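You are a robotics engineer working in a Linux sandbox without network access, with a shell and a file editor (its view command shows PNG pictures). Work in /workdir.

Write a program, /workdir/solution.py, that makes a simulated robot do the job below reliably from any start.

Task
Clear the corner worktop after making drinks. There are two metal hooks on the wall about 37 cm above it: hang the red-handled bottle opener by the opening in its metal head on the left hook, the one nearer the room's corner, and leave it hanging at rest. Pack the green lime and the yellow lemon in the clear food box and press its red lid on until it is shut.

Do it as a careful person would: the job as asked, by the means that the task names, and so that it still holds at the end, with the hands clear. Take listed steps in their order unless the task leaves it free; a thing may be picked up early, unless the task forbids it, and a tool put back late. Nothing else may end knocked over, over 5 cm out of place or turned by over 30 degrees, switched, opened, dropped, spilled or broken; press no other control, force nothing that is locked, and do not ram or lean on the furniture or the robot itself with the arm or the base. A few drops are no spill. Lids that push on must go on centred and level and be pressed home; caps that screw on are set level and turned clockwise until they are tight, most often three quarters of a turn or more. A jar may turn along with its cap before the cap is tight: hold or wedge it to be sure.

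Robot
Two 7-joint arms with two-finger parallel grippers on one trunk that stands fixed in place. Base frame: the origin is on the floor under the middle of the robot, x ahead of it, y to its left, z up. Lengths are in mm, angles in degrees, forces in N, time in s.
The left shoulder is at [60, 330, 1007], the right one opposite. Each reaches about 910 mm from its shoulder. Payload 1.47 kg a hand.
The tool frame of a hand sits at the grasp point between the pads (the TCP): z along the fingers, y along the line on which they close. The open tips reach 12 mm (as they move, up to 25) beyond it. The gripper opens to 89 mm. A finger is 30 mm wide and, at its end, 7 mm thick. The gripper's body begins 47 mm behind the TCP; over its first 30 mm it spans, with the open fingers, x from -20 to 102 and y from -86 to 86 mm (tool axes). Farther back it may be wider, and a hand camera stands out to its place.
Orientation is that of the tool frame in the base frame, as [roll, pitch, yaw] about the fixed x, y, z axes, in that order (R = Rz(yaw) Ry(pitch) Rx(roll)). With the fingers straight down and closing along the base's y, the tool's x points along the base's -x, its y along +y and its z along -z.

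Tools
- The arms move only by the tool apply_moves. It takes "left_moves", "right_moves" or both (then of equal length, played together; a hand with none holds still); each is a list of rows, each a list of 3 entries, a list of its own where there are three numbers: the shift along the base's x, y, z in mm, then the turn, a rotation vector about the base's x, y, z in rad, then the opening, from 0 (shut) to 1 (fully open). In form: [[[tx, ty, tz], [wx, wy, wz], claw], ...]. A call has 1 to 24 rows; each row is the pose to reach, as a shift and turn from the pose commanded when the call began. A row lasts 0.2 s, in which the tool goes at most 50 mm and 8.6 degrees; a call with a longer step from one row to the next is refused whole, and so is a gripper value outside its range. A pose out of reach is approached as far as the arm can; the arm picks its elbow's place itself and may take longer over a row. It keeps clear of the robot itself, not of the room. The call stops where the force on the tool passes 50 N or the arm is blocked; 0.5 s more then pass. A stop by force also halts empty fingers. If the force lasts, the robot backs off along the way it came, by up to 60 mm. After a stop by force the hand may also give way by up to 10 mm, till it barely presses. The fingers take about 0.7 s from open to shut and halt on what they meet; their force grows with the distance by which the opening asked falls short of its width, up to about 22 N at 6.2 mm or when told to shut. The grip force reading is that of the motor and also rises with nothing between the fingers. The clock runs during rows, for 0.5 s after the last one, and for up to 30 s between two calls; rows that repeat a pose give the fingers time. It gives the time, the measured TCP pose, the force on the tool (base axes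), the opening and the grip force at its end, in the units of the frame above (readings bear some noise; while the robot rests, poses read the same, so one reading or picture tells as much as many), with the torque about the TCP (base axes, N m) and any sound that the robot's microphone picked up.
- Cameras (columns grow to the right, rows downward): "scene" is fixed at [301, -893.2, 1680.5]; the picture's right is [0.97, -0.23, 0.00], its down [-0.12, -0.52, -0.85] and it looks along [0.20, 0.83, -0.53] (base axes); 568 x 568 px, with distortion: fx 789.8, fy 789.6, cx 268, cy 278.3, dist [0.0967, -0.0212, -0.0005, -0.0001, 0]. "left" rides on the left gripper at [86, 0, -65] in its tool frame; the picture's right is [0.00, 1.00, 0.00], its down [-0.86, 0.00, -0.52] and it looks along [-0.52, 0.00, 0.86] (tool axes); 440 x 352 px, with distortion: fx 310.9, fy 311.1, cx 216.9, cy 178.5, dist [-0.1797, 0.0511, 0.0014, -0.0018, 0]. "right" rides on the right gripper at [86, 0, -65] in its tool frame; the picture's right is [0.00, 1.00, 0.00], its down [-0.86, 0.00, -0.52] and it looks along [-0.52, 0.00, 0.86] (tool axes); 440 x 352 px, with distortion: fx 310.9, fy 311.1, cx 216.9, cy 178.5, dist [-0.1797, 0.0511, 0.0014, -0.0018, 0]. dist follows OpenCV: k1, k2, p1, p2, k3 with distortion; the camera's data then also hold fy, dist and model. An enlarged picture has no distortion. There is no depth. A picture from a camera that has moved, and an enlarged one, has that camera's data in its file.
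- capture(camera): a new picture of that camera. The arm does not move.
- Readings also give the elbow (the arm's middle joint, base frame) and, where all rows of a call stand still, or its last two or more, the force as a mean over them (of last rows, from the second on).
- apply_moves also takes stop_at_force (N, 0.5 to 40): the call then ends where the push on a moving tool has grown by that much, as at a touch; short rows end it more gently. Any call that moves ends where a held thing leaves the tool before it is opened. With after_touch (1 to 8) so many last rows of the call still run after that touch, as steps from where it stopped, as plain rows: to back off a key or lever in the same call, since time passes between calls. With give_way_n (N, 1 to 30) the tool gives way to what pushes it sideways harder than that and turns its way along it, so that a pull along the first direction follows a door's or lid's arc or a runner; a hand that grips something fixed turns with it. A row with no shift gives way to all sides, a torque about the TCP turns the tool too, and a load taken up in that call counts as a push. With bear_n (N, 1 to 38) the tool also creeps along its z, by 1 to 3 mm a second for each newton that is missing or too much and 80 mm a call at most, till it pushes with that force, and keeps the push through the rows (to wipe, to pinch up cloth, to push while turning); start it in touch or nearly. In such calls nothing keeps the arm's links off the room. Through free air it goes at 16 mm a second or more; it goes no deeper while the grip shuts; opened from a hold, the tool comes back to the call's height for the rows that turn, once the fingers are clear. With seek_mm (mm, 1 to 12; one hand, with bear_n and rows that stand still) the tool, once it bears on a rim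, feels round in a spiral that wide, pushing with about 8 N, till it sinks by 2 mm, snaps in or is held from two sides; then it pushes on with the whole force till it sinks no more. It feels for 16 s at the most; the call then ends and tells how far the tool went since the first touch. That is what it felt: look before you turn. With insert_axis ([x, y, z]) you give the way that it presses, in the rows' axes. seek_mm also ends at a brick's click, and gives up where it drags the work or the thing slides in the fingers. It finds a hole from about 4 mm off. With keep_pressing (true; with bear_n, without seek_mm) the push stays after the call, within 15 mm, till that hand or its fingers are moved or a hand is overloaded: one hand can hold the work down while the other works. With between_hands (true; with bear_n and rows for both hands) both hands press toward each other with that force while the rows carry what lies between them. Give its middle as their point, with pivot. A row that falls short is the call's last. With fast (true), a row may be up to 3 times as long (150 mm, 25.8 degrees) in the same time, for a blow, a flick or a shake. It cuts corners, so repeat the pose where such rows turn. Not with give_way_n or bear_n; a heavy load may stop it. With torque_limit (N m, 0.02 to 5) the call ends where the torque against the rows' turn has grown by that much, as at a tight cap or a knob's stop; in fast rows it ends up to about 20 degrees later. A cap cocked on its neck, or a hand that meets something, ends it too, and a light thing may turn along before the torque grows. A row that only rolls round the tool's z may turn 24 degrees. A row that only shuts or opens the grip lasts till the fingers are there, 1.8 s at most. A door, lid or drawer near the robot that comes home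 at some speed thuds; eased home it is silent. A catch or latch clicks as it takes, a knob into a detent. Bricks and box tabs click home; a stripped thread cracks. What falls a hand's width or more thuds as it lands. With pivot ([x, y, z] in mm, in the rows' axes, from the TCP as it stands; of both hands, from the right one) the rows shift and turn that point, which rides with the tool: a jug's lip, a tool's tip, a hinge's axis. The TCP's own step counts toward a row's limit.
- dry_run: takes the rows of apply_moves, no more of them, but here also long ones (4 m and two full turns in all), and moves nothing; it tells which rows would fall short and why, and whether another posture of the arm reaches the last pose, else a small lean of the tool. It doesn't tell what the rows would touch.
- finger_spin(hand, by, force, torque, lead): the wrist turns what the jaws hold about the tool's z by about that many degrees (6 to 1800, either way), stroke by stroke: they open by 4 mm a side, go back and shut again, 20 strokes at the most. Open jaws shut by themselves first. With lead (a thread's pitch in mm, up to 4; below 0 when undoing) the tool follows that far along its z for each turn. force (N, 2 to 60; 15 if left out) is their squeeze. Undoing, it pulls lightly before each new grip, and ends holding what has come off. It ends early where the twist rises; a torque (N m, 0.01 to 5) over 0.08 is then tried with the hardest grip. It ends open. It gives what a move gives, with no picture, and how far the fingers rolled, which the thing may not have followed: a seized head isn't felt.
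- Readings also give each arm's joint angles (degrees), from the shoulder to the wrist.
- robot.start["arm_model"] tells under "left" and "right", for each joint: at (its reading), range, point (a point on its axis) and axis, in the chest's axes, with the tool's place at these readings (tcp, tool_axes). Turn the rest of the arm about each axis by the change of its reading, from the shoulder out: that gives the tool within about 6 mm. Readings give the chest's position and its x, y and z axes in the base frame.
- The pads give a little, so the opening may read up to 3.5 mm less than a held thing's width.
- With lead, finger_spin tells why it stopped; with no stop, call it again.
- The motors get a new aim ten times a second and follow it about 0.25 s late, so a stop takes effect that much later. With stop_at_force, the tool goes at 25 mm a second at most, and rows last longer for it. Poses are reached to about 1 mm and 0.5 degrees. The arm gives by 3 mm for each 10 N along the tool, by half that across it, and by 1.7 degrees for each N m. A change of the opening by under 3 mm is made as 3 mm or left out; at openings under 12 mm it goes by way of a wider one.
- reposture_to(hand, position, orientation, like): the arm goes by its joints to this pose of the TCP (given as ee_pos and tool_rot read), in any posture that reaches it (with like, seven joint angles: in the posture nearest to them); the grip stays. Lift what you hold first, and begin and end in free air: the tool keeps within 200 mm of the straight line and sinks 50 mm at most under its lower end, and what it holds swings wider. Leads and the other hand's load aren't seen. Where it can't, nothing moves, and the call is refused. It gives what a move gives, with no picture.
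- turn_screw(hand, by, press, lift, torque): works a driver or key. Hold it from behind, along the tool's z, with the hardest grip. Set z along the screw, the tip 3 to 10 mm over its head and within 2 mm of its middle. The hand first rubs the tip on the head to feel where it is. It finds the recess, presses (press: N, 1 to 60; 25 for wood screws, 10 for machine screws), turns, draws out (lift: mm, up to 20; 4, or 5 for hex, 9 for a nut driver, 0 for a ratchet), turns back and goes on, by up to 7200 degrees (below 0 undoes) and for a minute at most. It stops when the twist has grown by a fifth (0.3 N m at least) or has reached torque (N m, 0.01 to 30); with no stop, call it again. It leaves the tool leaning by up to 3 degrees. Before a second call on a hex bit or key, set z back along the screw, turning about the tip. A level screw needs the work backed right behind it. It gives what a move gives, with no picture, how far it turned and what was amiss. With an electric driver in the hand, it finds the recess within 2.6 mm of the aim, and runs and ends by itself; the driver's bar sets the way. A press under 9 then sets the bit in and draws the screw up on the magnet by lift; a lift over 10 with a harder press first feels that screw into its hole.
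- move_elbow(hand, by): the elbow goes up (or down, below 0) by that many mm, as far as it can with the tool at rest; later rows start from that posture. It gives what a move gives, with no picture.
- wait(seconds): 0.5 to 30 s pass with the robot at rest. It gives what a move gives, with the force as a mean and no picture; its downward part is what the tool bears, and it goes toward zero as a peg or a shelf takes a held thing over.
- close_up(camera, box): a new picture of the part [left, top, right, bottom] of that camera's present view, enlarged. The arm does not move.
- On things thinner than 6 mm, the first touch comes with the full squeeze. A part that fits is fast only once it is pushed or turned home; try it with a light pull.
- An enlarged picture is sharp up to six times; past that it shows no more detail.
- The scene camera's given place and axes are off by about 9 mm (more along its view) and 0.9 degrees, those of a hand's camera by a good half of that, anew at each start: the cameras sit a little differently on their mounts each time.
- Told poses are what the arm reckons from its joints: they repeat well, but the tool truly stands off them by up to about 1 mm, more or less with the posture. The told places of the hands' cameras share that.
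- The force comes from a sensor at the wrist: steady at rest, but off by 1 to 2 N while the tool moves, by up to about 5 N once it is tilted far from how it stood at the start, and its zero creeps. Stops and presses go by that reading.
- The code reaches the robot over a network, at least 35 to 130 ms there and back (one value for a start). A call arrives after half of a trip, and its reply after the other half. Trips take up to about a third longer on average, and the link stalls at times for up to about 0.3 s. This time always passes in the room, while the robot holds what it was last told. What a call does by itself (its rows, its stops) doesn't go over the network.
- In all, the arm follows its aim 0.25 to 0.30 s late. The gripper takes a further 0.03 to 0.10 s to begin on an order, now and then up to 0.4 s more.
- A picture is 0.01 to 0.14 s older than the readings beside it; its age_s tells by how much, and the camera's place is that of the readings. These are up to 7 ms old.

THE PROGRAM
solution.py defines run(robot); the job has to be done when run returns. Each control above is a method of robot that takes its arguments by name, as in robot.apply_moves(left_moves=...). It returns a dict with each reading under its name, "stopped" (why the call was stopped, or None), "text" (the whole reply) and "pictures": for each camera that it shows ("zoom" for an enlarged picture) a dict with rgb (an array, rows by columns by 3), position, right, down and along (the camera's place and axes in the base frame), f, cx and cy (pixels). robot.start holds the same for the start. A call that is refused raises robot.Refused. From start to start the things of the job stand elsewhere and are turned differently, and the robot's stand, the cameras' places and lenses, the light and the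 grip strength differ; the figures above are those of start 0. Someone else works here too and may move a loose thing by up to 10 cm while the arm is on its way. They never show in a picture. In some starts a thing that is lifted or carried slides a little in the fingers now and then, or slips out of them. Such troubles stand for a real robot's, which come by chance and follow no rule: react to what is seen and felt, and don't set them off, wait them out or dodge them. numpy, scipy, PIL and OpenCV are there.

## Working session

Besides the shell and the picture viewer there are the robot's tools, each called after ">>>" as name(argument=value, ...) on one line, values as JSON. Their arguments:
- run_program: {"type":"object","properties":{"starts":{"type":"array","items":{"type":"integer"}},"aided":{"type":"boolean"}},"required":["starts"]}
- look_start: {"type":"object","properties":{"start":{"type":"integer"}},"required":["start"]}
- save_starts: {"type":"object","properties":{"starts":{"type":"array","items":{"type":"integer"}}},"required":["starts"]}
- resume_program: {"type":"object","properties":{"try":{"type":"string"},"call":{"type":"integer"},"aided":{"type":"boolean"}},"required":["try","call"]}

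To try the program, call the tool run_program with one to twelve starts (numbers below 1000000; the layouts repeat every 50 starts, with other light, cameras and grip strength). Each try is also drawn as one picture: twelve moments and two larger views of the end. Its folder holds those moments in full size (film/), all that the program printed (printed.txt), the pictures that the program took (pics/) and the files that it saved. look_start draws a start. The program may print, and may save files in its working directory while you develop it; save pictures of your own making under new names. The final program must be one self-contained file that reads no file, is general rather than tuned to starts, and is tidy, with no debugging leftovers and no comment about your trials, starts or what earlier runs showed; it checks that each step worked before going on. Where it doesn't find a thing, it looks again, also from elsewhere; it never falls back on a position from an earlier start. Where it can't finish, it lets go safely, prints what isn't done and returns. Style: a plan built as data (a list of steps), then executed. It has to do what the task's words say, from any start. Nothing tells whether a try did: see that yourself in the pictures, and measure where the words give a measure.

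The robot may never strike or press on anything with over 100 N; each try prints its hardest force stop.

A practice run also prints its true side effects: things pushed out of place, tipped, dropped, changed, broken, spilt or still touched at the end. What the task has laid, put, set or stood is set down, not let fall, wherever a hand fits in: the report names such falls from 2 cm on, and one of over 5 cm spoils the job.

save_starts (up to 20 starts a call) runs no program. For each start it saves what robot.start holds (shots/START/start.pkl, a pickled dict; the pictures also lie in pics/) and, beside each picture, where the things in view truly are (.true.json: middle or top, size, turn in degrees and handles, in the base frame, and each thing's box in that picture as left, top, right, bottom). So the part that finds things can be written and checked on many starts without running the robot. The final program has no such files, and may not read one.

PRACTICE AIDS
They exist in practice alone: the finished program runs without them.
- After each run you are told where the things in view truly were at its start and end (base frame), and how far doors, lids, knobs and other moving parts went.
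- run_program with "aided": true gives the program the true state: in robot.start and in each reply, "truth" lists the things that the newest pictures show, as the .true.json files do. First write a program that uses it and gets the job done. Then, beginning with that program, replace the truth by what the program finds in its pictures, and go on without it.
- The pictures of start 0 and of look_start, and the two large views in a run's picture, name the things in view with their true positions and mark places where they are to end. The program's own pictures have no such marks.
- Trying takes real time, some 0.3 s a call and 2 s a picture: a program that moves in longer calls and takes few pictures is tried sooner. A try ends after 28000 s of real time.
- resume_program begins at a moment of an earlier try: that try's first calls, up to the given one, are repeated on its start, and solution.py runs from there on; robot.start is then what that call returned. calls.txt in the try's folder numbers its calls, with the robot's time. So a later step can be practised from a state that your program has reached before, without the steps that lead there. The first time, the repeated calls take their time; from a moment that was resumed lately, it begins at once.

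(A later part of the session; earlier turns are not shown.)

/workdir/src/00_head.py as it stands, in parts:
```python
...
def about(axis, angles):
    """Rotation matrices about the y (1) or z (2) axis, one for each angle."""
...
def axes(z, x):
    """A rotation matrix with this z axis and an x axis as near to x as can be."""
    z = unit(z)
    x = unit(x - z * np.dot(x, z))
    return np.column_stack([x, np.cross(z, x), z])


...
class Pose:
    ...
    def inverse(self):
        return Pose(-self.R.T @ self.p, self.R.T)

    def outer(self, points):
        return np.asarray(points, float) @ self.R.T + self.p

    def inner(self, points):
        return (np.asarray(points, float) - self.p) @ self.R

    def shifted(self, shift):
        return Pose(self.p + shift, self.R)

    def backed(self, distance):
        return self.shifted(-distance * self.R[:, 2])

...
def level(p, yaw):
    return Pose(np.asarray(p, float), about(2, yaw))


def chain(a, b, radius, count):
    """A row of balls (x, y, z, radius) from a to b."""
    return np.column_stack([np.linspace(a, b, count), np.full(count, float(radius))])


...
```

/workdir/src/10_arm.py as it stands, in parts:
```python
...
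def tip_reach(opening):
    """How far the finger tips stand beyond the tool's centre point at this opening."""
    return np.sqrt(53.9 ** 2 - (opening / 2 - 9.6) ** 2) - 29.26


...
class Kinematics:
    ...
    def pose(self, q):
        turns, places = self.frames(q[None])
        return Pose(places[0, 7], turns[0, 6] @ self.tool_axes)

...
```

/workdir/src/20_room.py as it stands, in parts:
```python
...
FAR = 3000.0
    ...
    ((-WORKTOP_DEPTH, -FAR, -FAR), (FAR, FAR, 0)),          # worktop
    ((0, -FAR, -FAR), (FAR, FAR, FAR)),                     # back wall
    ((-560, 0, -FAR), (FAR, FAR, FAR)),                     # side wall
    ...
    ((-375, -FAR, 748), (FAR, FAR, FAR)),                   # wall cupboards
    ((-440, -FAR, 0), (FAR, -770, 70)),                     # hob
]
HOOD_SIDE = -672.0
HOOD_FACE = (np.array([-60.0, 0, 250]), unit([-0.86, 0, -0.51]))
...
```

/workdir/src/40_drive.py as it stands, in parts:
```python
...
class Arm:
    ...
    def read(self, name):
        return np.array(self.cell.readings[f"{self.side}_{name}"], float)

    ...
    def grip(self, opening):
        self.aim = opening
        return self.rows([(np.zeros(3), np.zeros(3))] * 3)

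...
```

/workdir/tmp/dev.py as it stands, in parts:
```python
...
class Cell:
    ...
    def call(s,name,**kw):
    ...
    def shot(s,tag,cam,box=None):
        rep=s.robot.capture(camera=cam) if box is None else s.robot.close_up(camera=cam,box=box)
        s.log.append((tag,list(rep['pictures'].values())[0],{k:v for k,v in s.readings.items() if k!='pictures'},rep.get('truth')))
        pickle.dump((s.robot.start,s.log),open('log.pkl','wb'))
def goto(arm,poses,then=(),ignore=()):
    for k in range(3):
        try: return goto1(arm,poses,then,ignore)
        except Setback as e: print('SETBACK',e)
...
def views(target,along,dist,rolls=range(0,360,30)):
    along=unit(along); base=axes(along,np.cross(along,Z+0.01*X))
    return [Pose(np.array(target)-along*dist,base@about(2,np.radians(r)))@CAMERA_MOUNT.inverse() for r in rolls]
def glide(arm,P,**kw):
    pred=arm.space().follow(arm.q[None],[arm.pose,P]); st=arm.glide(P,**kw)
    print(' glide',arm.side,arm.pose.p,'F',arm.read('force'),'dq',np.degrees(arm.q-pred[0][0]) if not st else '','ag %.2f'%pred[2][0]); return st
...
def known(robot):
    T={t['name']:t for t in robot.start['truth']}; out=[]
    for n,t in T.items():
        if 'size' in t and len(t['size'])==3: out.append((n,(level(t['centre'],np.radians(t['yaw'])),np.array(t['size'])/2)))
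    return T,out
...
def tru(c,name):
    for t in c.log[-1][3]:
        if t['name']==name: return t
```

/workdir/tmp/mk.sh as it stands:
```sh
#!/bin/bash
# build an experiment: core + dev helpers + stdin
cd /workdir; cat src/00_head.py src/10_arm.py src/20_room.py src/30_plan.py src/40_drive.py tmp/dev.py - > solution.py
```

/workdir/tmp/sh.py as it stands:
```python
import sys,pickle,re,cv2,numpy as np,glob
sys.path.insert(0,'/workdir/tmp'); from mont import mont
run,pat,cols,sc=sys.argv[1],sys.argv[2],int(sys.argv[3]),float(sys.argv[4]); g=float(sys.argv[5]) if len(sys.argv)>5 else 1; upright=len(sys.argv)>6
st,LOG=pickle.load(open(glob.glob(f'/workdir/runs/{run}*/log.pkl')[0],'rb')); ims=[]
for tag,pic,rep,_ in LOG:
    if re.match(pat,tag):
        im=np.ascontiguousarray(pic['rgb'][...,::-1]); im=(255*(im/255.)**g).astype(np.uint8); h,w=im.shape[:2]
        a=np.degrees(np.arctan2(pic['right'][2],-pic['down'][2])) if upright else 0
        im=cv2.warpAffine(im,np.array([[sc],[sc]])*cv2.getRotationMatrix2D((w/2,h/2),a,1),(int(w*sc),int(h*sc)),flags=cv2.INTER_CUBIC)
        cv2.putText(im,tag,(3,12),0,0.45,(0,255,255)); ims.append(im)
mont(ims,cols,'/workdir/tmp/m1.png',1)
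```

View /workdir/tmp/m1.png

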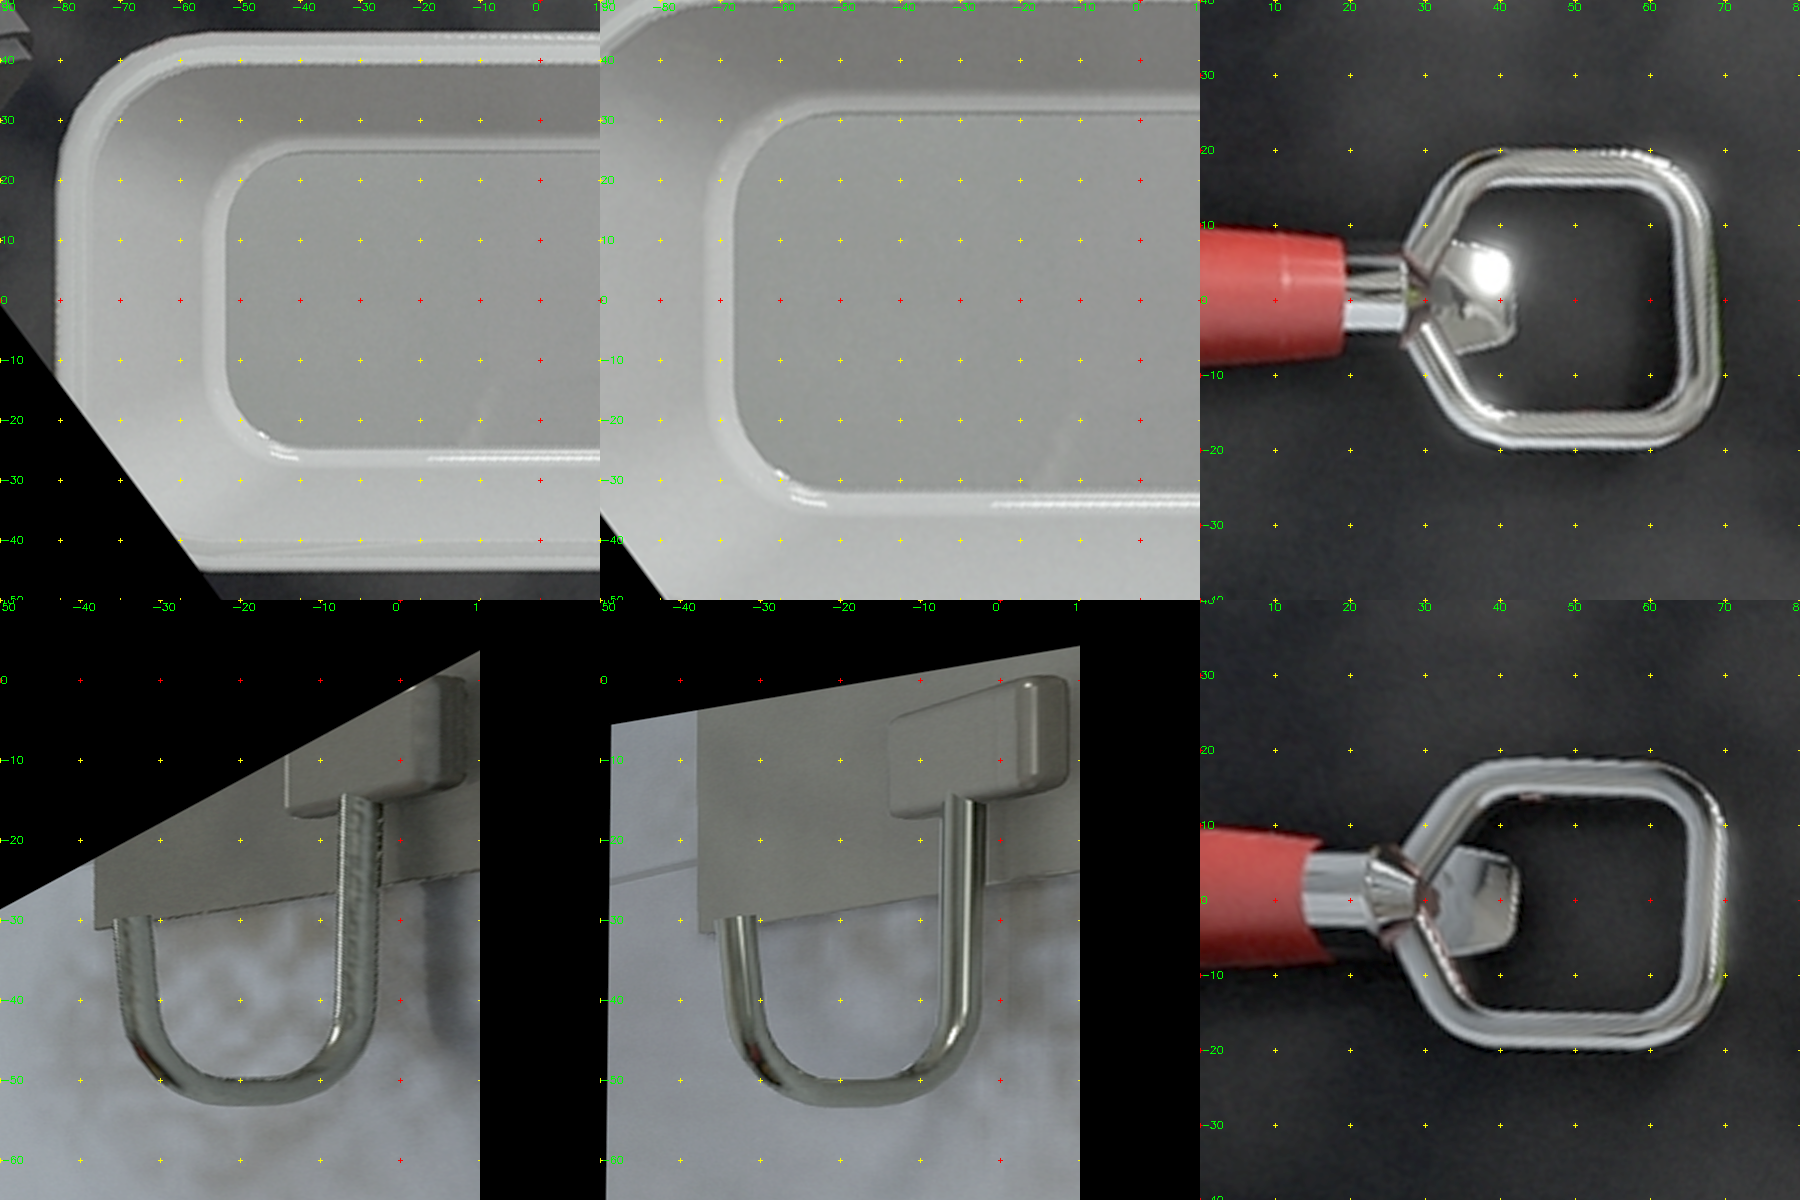

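```bash
cd /workdir && python - <<'E'
s=open('src/20_room.py').read()
s=s.replace("((0, -FAR, -FAR), (FAR, FAR, FAR)),                     # back wall","((-5, -FAR, -FAR), (FAR, FAR, FAR)),                    # back wall")
s=s.replace("    ((-440, -FAR, 0), (FAR, -770, 70)),                     # hob\n","    ((-440, -FAR, 0), (FAR, -770, 70)),                     # hob\n    ((-41, -488, 368), (FAR, -480, 420)),                   # second hook\n")
open('src/20_room.py','w').write(s)
s=open('tmp/dev.py').read()
s+='''
def setup(robot,corner):
    T,things=known(robot); room=Pose(np.array([corner[0],corner[1],800.])); c=Cell(robot,room); c.things=things
    c.things.append(('hook',(Pose(room.outer([-22,-294,394])),np.array([20,4,26.])))); return c,T
'''
open('tmp/dev.py','w').write(s)
E
tmp/mk.sh <<'E'
def run(robot):
    c,T=setup(robot,(877,452)); a=c.arms['left']; t=T['bottle opener']
    O=level(t['centre'],np.radians(t['yaw'])); O.p[2]=811
    G=O@Pose(np.array([-15,0,15.]),axes(-Z,X)); a.grip(42)
    goto(a,[G.backed(90)],[lambda p:G],['bottle opener']); c.shot('pre','left'); glide(a,G,step=10,stop_at_force=5); c.shot('at','left'); a.grip(0); print(a.read('width'),a.read('gripper_force')); c.shot('shut','left')
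    held=a.pose.inverse()@O
    glide(a,G.backed(90)); c.shot('up','left'); print(tru(c,'bottle opener'),a.read('force'),a.read('width'))
    a.load=chain(held.outer([-60,0,0]),held.outer([55,0,0]),18,6); c.things=[x for x in c.things if x[0]!='bottle opener']
    plate=c.room.outer([-5.5,-294,422])
    def at(x,z,tilt):
        th=np.radians(tilt); d=np.array([np.sin(th),0,np.cos(th)]); R=axes([-np.cos(th),0,np.sin(th)],d)
        return Pose(plate+[x,0,z]-67*d,R)@held.inverse()
    path=[at(-60,15,55),at(-22,-5,55),at(-22,-40,55),at(-20,-42,8)]
    P=goto(a,[path[0]],[lambda p,w=w:w for w in path[1:]]); c.shot('h0','left'); print(tru(c,'bottle opener'))
    glide(a,path[1],step=10); c.shot('h1','left'); glide(a,path[2],step=4,stop_at_force=3); c.shot('h2','left')
    for k in (40,25,8): glide(a,at(-21,-41,k),stop_at_force=4)
    c.shot('h3','left'); glide(a,at(-20,-52,8),step=1,stop_at_force=1.5); print('bar',(a.pose@held).outer([67,0,0])-plate); c.shot('h4','left')
    a.grip(45); c.shot('h5','left'); print(tru(c,'bottle opener')); a.load=None
    glide(a,a.pose.backed(90),step=10); 
    for k in range(3): c.shot(f'h6{k}','left'); print(tru(c,'bottle opener')); c.call('wait',seconds=2)
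    goto(a,[Pose(np.array([350,350,1200.]),axes(-Z,-X))])
    a=c.arms['right']; a.grip(58); tip=tip_reach(58)
    goto(a,[Pose(np.array([285,-330,860.]),axes(-Z,s*Y)) for s in (1,-1)]); R=a.pose.R
    for d in (5,9,13,18,24,30,36,44,52,60):
        glide(a,Pose(np.array([285.-d/3,-330,800+tip-d]),R)); glide(a,Pose(np.array([325.,-330,800+tip-d]),R),step=2,stop_at_force=2); print('DEPTH',d,'thick',345-a.pose.p[0]-29)
        glide(a,a.pose.shifted(-15*X))
E
```

```text
(no output)
```

>>> run_program(starts=[10], aided=true)

```text
start 10: the program ran to its end; ended at 123 s after 88 calls; force stops 0; side effects: none; picture: runs/021_start10/film.png
truly, at the start (base frame, mm): bottle opener middle [665.0, 299.0, 812.0], turned -7.0 degrees; left corner hook top [853.0, 158.0, 1172.0], turned -90.0 degrees; lime middle [421.0, 209.0, 823.0], turned 94.0 degrees; food box middle [536.0, 30.0, 830.0], turned -150.0 degrees; lemon middle [797.0, -114.0, 828.0], turned -177.0 degrees
truly, at the end (base frame, mm): bottle opener middle [852.0, 158.0, 1108.0], turned 168.0 degrees; left corner hook top [853.0, 158.0, 1172.0], turned -90.0 degrees; lime middle [421.0, 209.0, 823.0], turned 94.0 degrees; food box middle [536.0, 30.0, 830.0], turned -150.0 degrees; lemon middle [797.0, -114.0, 828.0], turned -177.0 degrees; light switch middle [455.0, 440.0, 1236.0], turned to 6.0 degrees (shut -6.0, open 6.0); lid middle [509.0, -130.0, 813.0], turned 0.0 degrees; left pan support middle [645.0, -462.0, 835.0], turned 0.0 degrees; left gas cupboard door middle [373.0, -504.0, 411.0], turned to 0.0 degrees (shut 0.0, open 100.0); right pan cupboard door middle [373.0, -124.0, 411.0], turned to 0.0 degrees (shut 0.0, open 100.0)
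truly, parts that move: left hob knob turns from 0 (shut) to 160 (open) degrees: 0 at the start, 0 to 0 on the way, 0 at the end; left gas cupboard door turns from 0 (shut) to 100 (open) degrees: 0 at the start, 0 to 0 on the way, 0 at the end; right pan cupboard door turns from 0 (shut) to 100 (open) degrees: 0 at the start, 0 to 0 on the way, 0 at the end; light switch turns from -6 (shut) to 6 (open) degrees: 6 at the start, 6 to 6 on the way, 6 at the end
0.1  0.1 -0. ] ag 0.34
 glide right [ 274.4 -329.6  791. ] F [-0.1 -0.3  0.2] dq [ 0.1 -0.3  0.3  0.2 -0.2  0.1  0.5] ag 0.30
  ! apply_moves 100.7 stopped in row 17 (right hand): the force on the tool changed by as much as was asked; the commanded pose now lies on the row's line, as far along as the tool got {}
 glide right [ 304.1 -329.7  790.6] F [-0.9 -0.5  0.8] dq  ag 0.30
DEPTH 30 thick 11.899999999999977
 glide right [ 288.9 -329.8  791.2] F [ 0.  -0.2  0. ] dq [ 0.1 -0.4 -0.   0.  -0.1  0.3  0.1] ag 0.34
 glide right [ 273.  -329.7  785.1] F [-0.2 -0.2  0.2] dq [ 0.  -0.2  0.2  0.  -0.2  0.   0.4] ag 0.30
  ! apply_moves 106.7 stopped in row 18 (right hand): the force on the tool changed by as much as was asked; the commanded pose now lies on the row's line, as far along as the tool got {}
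 glide right [ 303.6 -330.   784.6] F [-1.  -0.4  0.7] dq  ag 0.30
DEPTH 36 thick 12.399999999999977
 glide right [ 288.9 -329.9  785.1] F [-0.3  0.   0.1] dq [-0.  -0.2 -0.1 -0.  -0.   0.2  0. ] ag 0.34
 glide right [ 270.4 -330.6  777. ] F [ 0.1 -0.6  0.4] dq [-0.1 -0.3 -0.5  0.3 -0.  -0.3 -0.5] ag 0.29
  ! apply_moves 112.4 stopped in row 17 (right hand): the force on the tool changed by as much as was asked; the commanded pose now lies on the row's line, as far along as the tool got {}
 glide right [ 300.9 -329.9  777.7] F [ 0.2 -0.4  0.1] dq  ag 0.28
DEPTH 44 thick 15.100000000000023
 glide right [ 285.1 -330.3  776.2] F [ 0.1 -0.3  0.4] dq [ 0.   0.6 -0.1 -0.1 -0.1 -0.  -0.2] ag 0.32
 glide right [ 267.9 -329.8  769.1] F [-0.2 -0.4  0. ] dq [ 2.4  0.1 -3.7 -0.3 -4.4  0.4  2.9] ag 0.28
  ! apply_moves 117.6 stopped in row 14 (right hand): the force on the tool changed by as much as was asked; the commanded pose now lies on the row's line, as far along as the tool got {}
 glide right [ 292.2 -329.3  769.9] F [-0.3 -0.3  0.2] dq  ag 0.28
DEPTH 52 thick 23.80000000000001
 glide right [ 277.4 -329.6  769.6] F [-0.1 -0.2  0. ] dq [-0.1  0.   0.   0.1 -0.1 -0.1  0.1] ag 0.30
 glide right [ 264.3 -330.3  760.4] F [-0.1  0.1  0.2] dq [ 10.6  -1.  -18.5  -0.7 -18.7   1.7  10.8] ag 0.27
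  ! apply_moves 122.5 stopped in row 13 (right hand): the force on the tool changed by as much as was asked; the commanded pose now lies on the row's line, as far along as the tool got {}
 glide right [ 284.8 -330.4  761.7] F [-1.5  0.   2.6] dq  ag 0.21
DEPTH 60 thick 31.19999999999999
 glide right [ 270.7 -329.6  760.7] F [0.  0.  0.2] dq [ 0.3  0.5  0.1 -0.1  0.2 -0.4  0.1] ag 0.26
```

```bash
cd /workdir && grep -v "right" runs/021_start10/printed.txt | cut -c1-250; cd tmp; python sh.py 021 '.' 4 1.0 0.7
```

```text
left t 9.8 cost 0.42 [650.3 300.6 916.1] [ 34.4  31.6 -40.3  90.4  21.8  66.1 -17.6]
 glide left [649.4 301.3 825.7] F [ 0.1 -0.3  0.2] dq [-0.7 -0.5  1.   0.4 -0.9 -0.4  0.3] ag 0.31
21.6 20.8
 glide left [650.2 300.8 915.7] F [ 0.3  0.3 -0.8] dq [ 0.4  0.2 -0.5  0.   0.4  0.1 -0.3] ag 0.31
{'name': 'bottle opener', 'centre': [666.0, 299.0, 902.0], 'size': [140.0, 41.0, 23.0], 'yaw': -7.0, 'tilt': 0, 'foot_top_z': [890.0, 913.0], 'handles': [[635.0, 303.0, 901.0]]} [ 0.3  0.3 -0.8] 21.6
left t 20.8 cost 0.38 [ 734.7  157.8 1201.5] [ 43.7  27.3 -41.4  62.   12.8  62.    8.7]
{'name': 'bottle opener', 'centre': [756.0, 158.0, 1199.0], 'size': [140.0, 41.0, 23.0], 'yaw': 0.0, 'tilt': 35, 'foot_top_z': [1149.0, 1248.0], 'handles': [[731.0, 158.0, 1181.0]]}
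 glide left [ 773.5  158.4 1182.6] F [ 0.2 -0.4 -0.5] dq [-0.  -0.5  0.5  0.7 -0.5 -0.8  0.2] ag 0.15
 glide left [ 773.3  158.1 1146.4] F [ 0.2 -0.3 -0.5] dq [-0.4  0.1  0.5 -0.3 -0.3  0.2  0.2] ag 0.15
 glide left [ 785.2  157.3 1127.8] F [ 0.  -0.7  0.1] dq [-0.1 -0.1  0.2 -0.1 -0.9  0.3  0.5] ag 0.20
 glide left [ 802.3  159.1 1112.3] F [ 0.3 -0.9 -0.3] dq [-0.3 -0.1  0.3  0.   0.5 -0.1 -0.4] ag 0.24
 glide left [ 824.7  158.3 1101.3] F [-0.5 -0.8 -0.2] dq [-0.2  0.2  0.2 -0.1  0.1 -0.4 -0.2] ag 0.23
  ! apply_moves 31.9 stopped in row 7 (left hand): the force on the tool changed by as much as was asked; the commanded pose now lies on the row's line, as far along as the tool got {}
 glide left [ 824.4  158.  1097.3] F [-0.8 -1.   0.7] dq  ag 0.25
bar [-21.   -0.4 -44.8]
{'name': 'bottle opener', 'centre': [849.0, 158.0, 1108.0], 'size': [140.0, 41.0, 23.0], 'yaw': 137.0, 'tilt': 91, 'foot_top_z': [1038.0, 1179.0], 'handles': [[850.0, 158.0, 1077.0]]}
 glide left [ 735.1  158.9 1109.2] F [-0.6 -0.5  0.6] dq [-0.5 -0.3  0.8 -0.   0.5 -0.3 -0.8] ag 0.25
{'name': 'bottle opener', 'centre': [852.0, 158.0, 1108.0], 'size': [140.0, 41.0, 23.0], 'yaw': 170.0, 'tilt': 94, 'foot_top_z': [1037.0, 1179.0], 'handles': [[855.0, 158.0, 1077.0]]}
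{'name': 'bottle opener', 'centre': [852.0, 158.0, 1108.0], 'size': [140.0, 41.0, 23.0], 'yaw': 168.0, 'tilt': 93, 'foot_top_z': [1037.0, 1179.0], 'handles': [[854.0, 158.0, 1077.0]]}
{'name': 'bottle opener', 'centre': [852.0, 158.0, 1108.0], 'size': [140.0, 41.0, 23.0], 'yaw': 168.0, 'tilt': 93, 'foot_top_z': [1037.0, 1179.0], 'handles': [[854.0, 158.0, 1077.0]]}
left t 58.0 cost 1.77 [ 349.8  350.2 1200.1] [-53.6 -36.5  27.3 104.6  16.9 107.8 154.4]
DEPTH 5 thick 4.600000000000023
DEPTH 9 thick 12.0
DEPTH 13 thick 12.0
DEPTH 18 thick 12.0
DEPTH 24 thick 12.0
DEPTH 30 thick 11.899999999999977
DEPTH 36 thick 12.399999999999977
DEPTH 44 thick 15.100000000000023
DEPTH 52 thick 23.80000000000001
DEPTH 60 thick 31.19999999999999
```

View /workdir/tmp/m1.png

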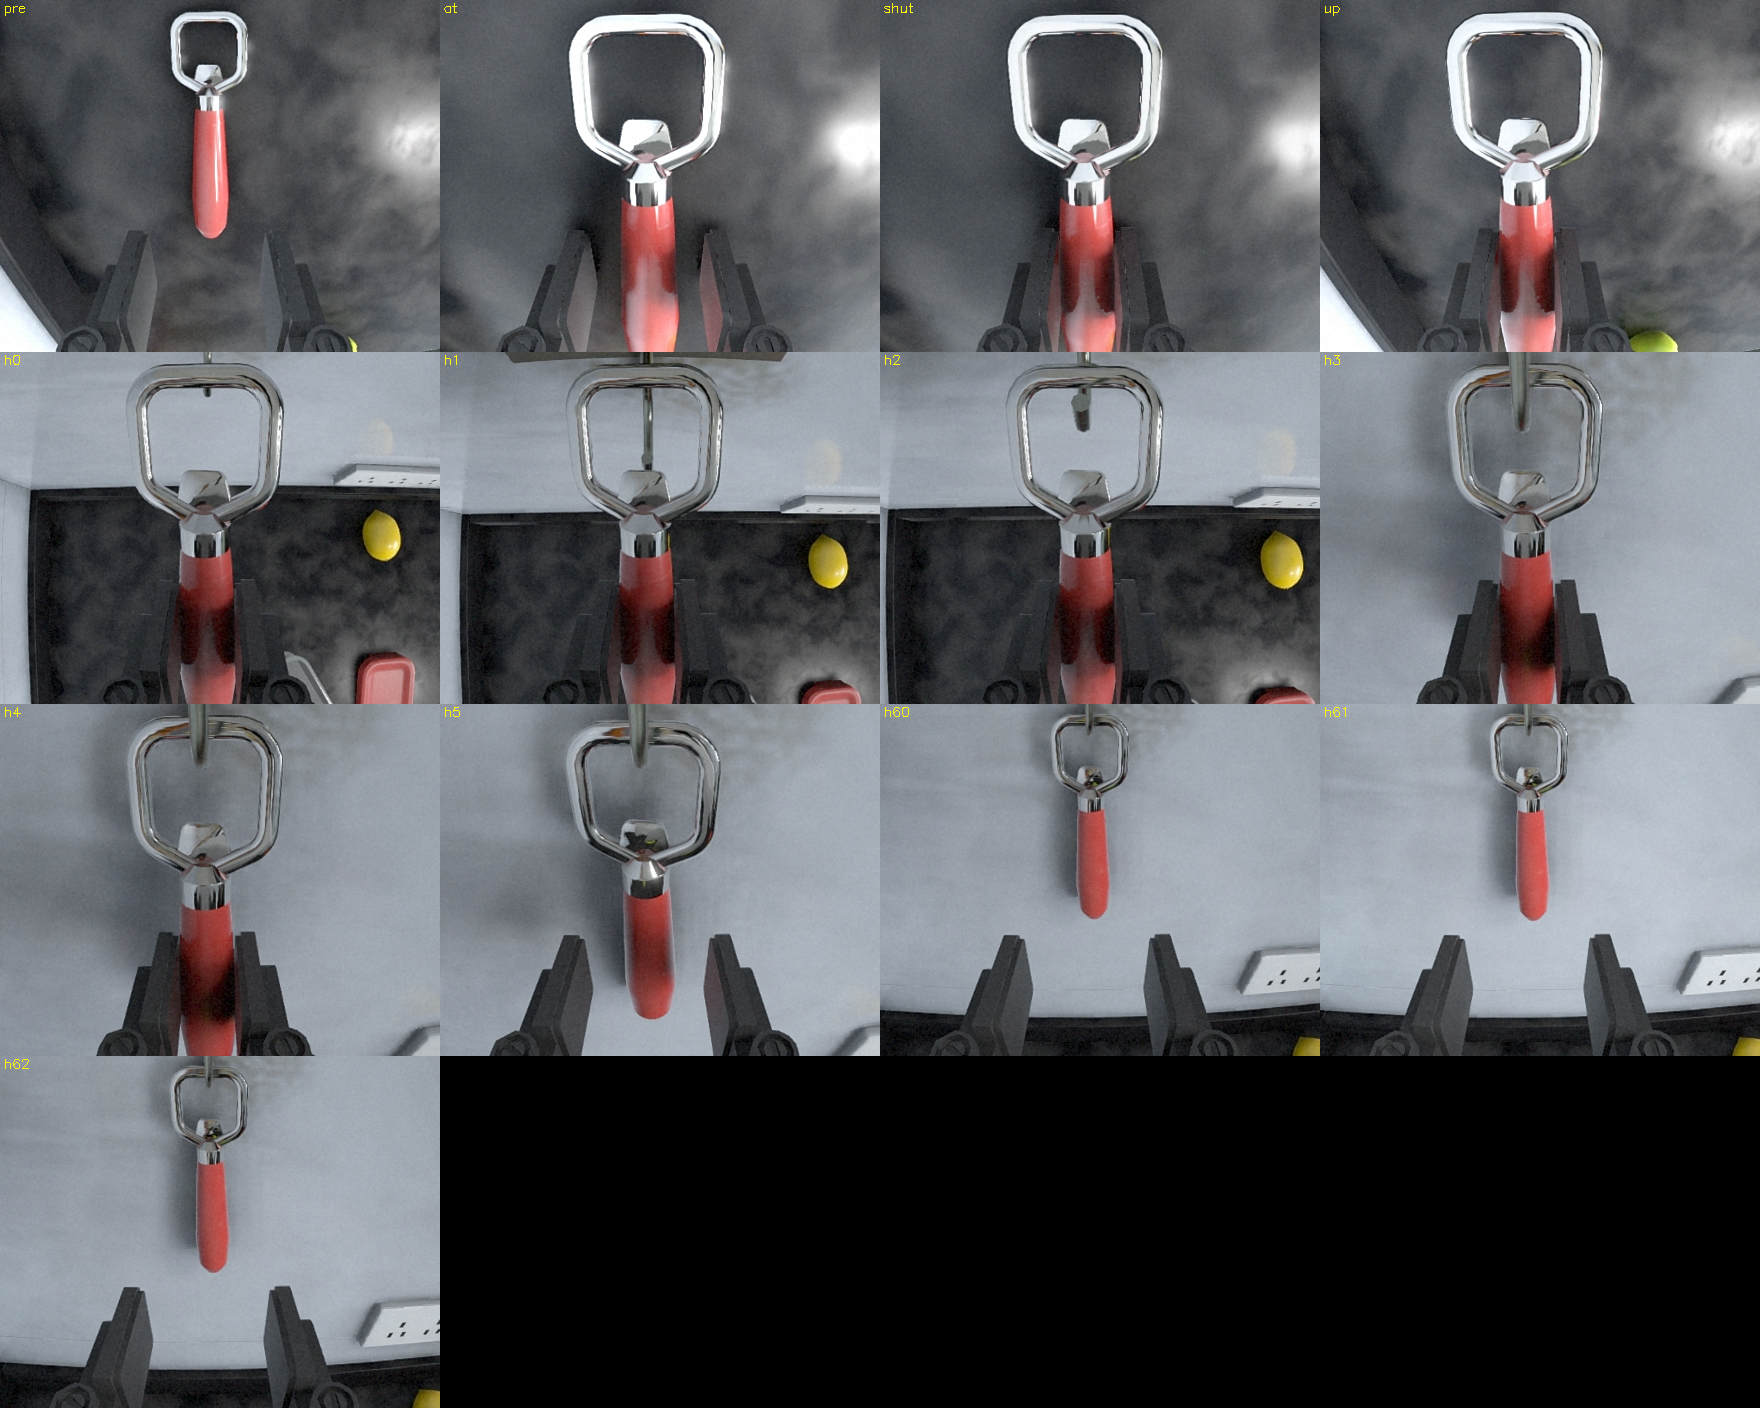

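```bash
cd /workdir && tmp/mk.sh <<'E'
def run(robot):
    c,T=setup(robot,(827,502)); a=c.arms['left']; t=T['food box']; B=level([t['centre'][0],t['centre'][1],800],np.radians(t['yaw']))
    goto(c.arms['right'],[Pose(np.array([300,-350,1300.]),axes(-Z,-X))])
    for name,w,x,al in (('lime',48,33,90),('lemon',58,-30,50)):
        t=T[name]; O=level(t['centre'],np.radians(t['yaw'])); a.grip(w+22)
        Gs=[O@Pose(np.array([0,0,tip_reach(w)-10]),axes(-Z,s*X)) for s in (1,-1)]
        for k,d in enumerate((-Z+X,-Z+Y)):
            if goto(a,views(O.p,d,190)): c.shot(f'{name}v{k}','left')
        G=goto(a,[G.backed(90) for G in Gs],[lambda p:p.backed(-90)],[name]).backed(-90); c.shot(name+'pre','left'); glide(a,G,step=10,stop_at_force=5); a.grip(w-8); print(a.read('width'),a.read('gripper_force'))
        held=a.pose.inverse()@O; glide(a,G.backed(90)); c.shot(name+'up','left'); print(tru(c,name),a.read('force'),a.read('width'))
        c.things=[x for x in c.things if x[0]!=name]
        Ps=[B@level([x,0,t['size'][2]/2+2],np.radians(al+f))@held.inverse() for f in (0,180)]
        P=goto(a,[p.backed(80) for p in Ps],[lambda p:p.backed(-80)],['food box']).backed(-80); c.shot(name+'over','left')
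        glide(a,P.backed(-4),step=4,stop_at_force=2); print('height',a.pose.p[2]-P.p[2]); c.shot(name+'in','left'); print(tru(c,name),tru(c,'food box'))
        a.grip(a.read('width')+5); print(a.read('width'),a.read('force')); glide(a,P.backed(90),step=8); c.shot(name+'out','left')
        for n in (name,'lime','food box'): t=tru(c,n); print(n,B.inner(t['centre']),t['yaw']-np.degrees(B.yaw),t['tilt'])
    for k,d in enumerate((-Z,-Z+0.6*X)):
        if goto(a,views(B.p,d,260)): c.shot(f'full{k}','left')
    for n in (name,'lime','food box'): t=tru(c,n); print(n,B.inner(t['centre']),t['yaw']-np.degrees(B.yaw),t['tilt'])
    goto(a,[Pose(np.array([250,330,1300.]),axes(-Z,-X))])
    a=c.arms['right']; a.grip(24); L=Pose(c.room.outer([-368,-582,13]),about(1,np.radians(-3.3)))
    Gs=[L@level([0,0,0],f)@Pose(np.array([12*s,-42.5,29.5]),axes(-Z,s*X)) for s in (1,-1) for f in (0,)]
    G=goto(a,[G.backed(90) for G in Gs],[lambda p:p.backed(-90)],['lid']).backed(-90); c.shot('lidpre','right'); print(tru(c,'lid')); glide(a,G.backed(10)); glide(a,G.backed(-4),step=2,stop_at_force=1.5); a.grip(0); print(a.read('width'))
    held=a.pose.inverse()@L; glide(a,G.shifted(100*Z)); c.shot('lidup','right')
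    for tag,d in (('a',[0,92,90]),('b',[0,40,30]),('c',[0,0,20])):
        glide(a,level([0,0,0],0)@Pose(B.p,about(2,B.yaw-np.pi))@Pose(np.array(d)+[0,0,61.])@held.inverse()); c.shot('lid'+tag,'right')
    glide(a,a.pose.shifted(-22*Z),step=1.5,stop_at_force=1.5); c.shot('lidon','right'); print(tru(c,'lid'),(a.pose@held).p); a.grip(22); glide(a,a.pose.shifted(90*Z)); c.shot('lidoff','right'); print(tru(c,'lid'))
E
```

```text
(no output)
```

>>> run_program(starts=[18], aided=true)

```text
start 18: the program ran to its end; ended at 192 s after 150 calls; force stops 0; side effects: none; picture: runs/022_start18/film.png
truly, at the start (base frame, mm): bottle opener middle [518.0, 436.0, 812.0], turned -162.0 degrees; left corner hook top [803.0, 208.0, 1172.0], turned -90.0 degrees; lime middle [370.0, 373.0, 823.0], turned 5.0 degrees; food box middle [386.0, 63.0, 830.0], turned 173.0 degrees; lemon middle [671.0, 39.0, 828.0], turned -2.0 degrees
truly, at the end (base frame, mm): left corner hook top [803.0, 208.0, 1172.0], turned -90.0 degrees; lime middle [356.0, 68.0, 827.0], turned -95.0 degrees; food box middle [390.0, 62.0, 830.0], turned 172.0 degrees; lemon middle [417.0, 57.0, 832.0], turned 36.0 degrees; lid middle [380.0, 138.0, 839.0], turned 0.0 degrees; light switch middle [405.0, 490.0, 1236.0], turned to 6.0 degrees (shut -6.0, open 6.0)
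truly, parts that move: left pan cupboard door turns from 0 (shut) to 88 (open) degrees: 0 at the start, 0 to 0 on the way, 0 at the end; light switch turns from -6 (shut) to 6 (open) degrees: 6 at the start, 6 to 6 on the way, 6 at the end
[415.9  58.7 843.8] F [-0.1  0.3  0. ] dq  ag 0.42
height 1.2999999999999545
{'name': 'lemon', 'centre': [416.0, 59.0, 833.0], 'size': [84.0, 58.0, 57.0], 'yaw': 43.0, 'tilt': 1, 'foot_top_z': [803.0, 862.0]} {'name': 'food box', 'centre': [387.0, 63.0, 830.0], 'size': [162.0, 90.0, 61.0], 'yaw': 173.0, 'tilt': 0, 'foot_top_z': [800.0, 861.0]}
60.0 [ 0.1 -0.3 -0.3]
 glide left [415.3  59.1 933. ] F [-0.1 -0.4 -0.2] dq [-0.5 -0.2  0.5  0.2  0.1 -0.  -0.3] ag 0.43
lemon [-31.5   2.2  32. ] -137.0 0
lime [30.4 -1.3 27. ] -268.0 0
food box [-4.1  0.5 30. ] -1.0 0
left t 128.0 cost 0.13 [351.8  43.3 959.4] [ 45.2 -11.9  13.6 134.8 -33.1  60.6 106.1]
left t 143.5 cost 0.24 [337.5  63.5 957.8] [  47.2  -15.5   -3.3  134.6   -0.7   61.1 -135.8]
lemon [-31.5   2.2  32. ] -137.0 0
lime [30.4 -1.3 27. ] -268.0 0
food box [-4.1  0.5 30. ] -1.0 0
left t 161.5 cost 1.10 [ 250.1  330.  1300.3] [-39.  -35.9  14.1  86.1  10.7 128.3 159.5]
right t 172.1 cost 0.38 [ 464.1 -122.5  933.3] [-35.4  -6.3  61.9 126.8   5.   53.2  23.7]
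{'name': 'lid', 'centre': [459.0, -80.0, 813.0], 'size': [170.0, 98.0, 17.0], 'yaw': 0.0, 'tilt': 3, 'foot_top_z': [800.0, 827.0]}
 glide right [ 468.4 -122.6  852.4] F [ 0.   0.  -0.1] dq [ 2.4 -0.6 -2.4  0.1  1.1 -0.3 -0.6] ag 0.18
  ! apply_moves 175.6 stopped in row 7 (right hand): the force on the tool changed by as much as was asked; the commanded pose now lies on the row's line, as far along as the tool got {}
 glide right [ 469.6 -122.2  843.6] F [-0.2 -0.3  0.4] dq  ag 0.22
12.0
 glide right [ 469.  -122.6  943.1] F [ 0.2 -0.1 -0.6] dq [ 3.   0.9 -2.9 -0.2 -0.8  0.2  0.7] ag 0.18
 glide right [404.1 110.7 980.9] F [ 0.1 -0.4 -0.6] dq [ 1.2 -0.8 -1.7  0.1  0.7 -0.3 -0.3] ag 0.16
  ! apply_moves 183.4 stopped in row 4 (right hand): the held thing left the tool; the commanded pose is now the measured one {}
 glide right [398.5  58.6 920.8] F [ 0.1 -0.1  0. ] dq  ag 0.27
 glide right [393.4  19.9 911.5] F [ 0.2  0.  -0.1] dq [ 0.8 -0.1 -0.8 -0.3  0.3  0.1 -0.1] ag 0.22
 glide right [393.2  19.8 888.9] F [ 0.1 -0.1 -0.2] dq [ 0.4 -0.1 -0.4  0.   0.2 -0.  -0.1] ag 0.22
{'name': 'lid', 'centre': [380.0, 138.0, 839.0], 'size': [170.0, 98.0, 17.0], 'yaw': 0.0, 'tilt': 41, 'foot_top_z': [800.0, 877.0]} [386.   63.1 858.8]
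 glide right [393.1  19.6 979. ] F [ 0.  -0.3  0. ] dq [-0.7  0.2  0.9  0.1 -0.2 -0.1  0.2] ag 0.16
{'name': 'lid', 'centre': [380.0, 138.0, 839.0], 'size': [170.0, 98.0, 17.0], 'yaw': 0.0, 'tilt': 41, 'foot_top_z': [800.0, 877.0]}
```

```bash
cd /workdir/tmp; python sh.py 022 '.' 5 0.9 0.7
```

```text
(no output)
```

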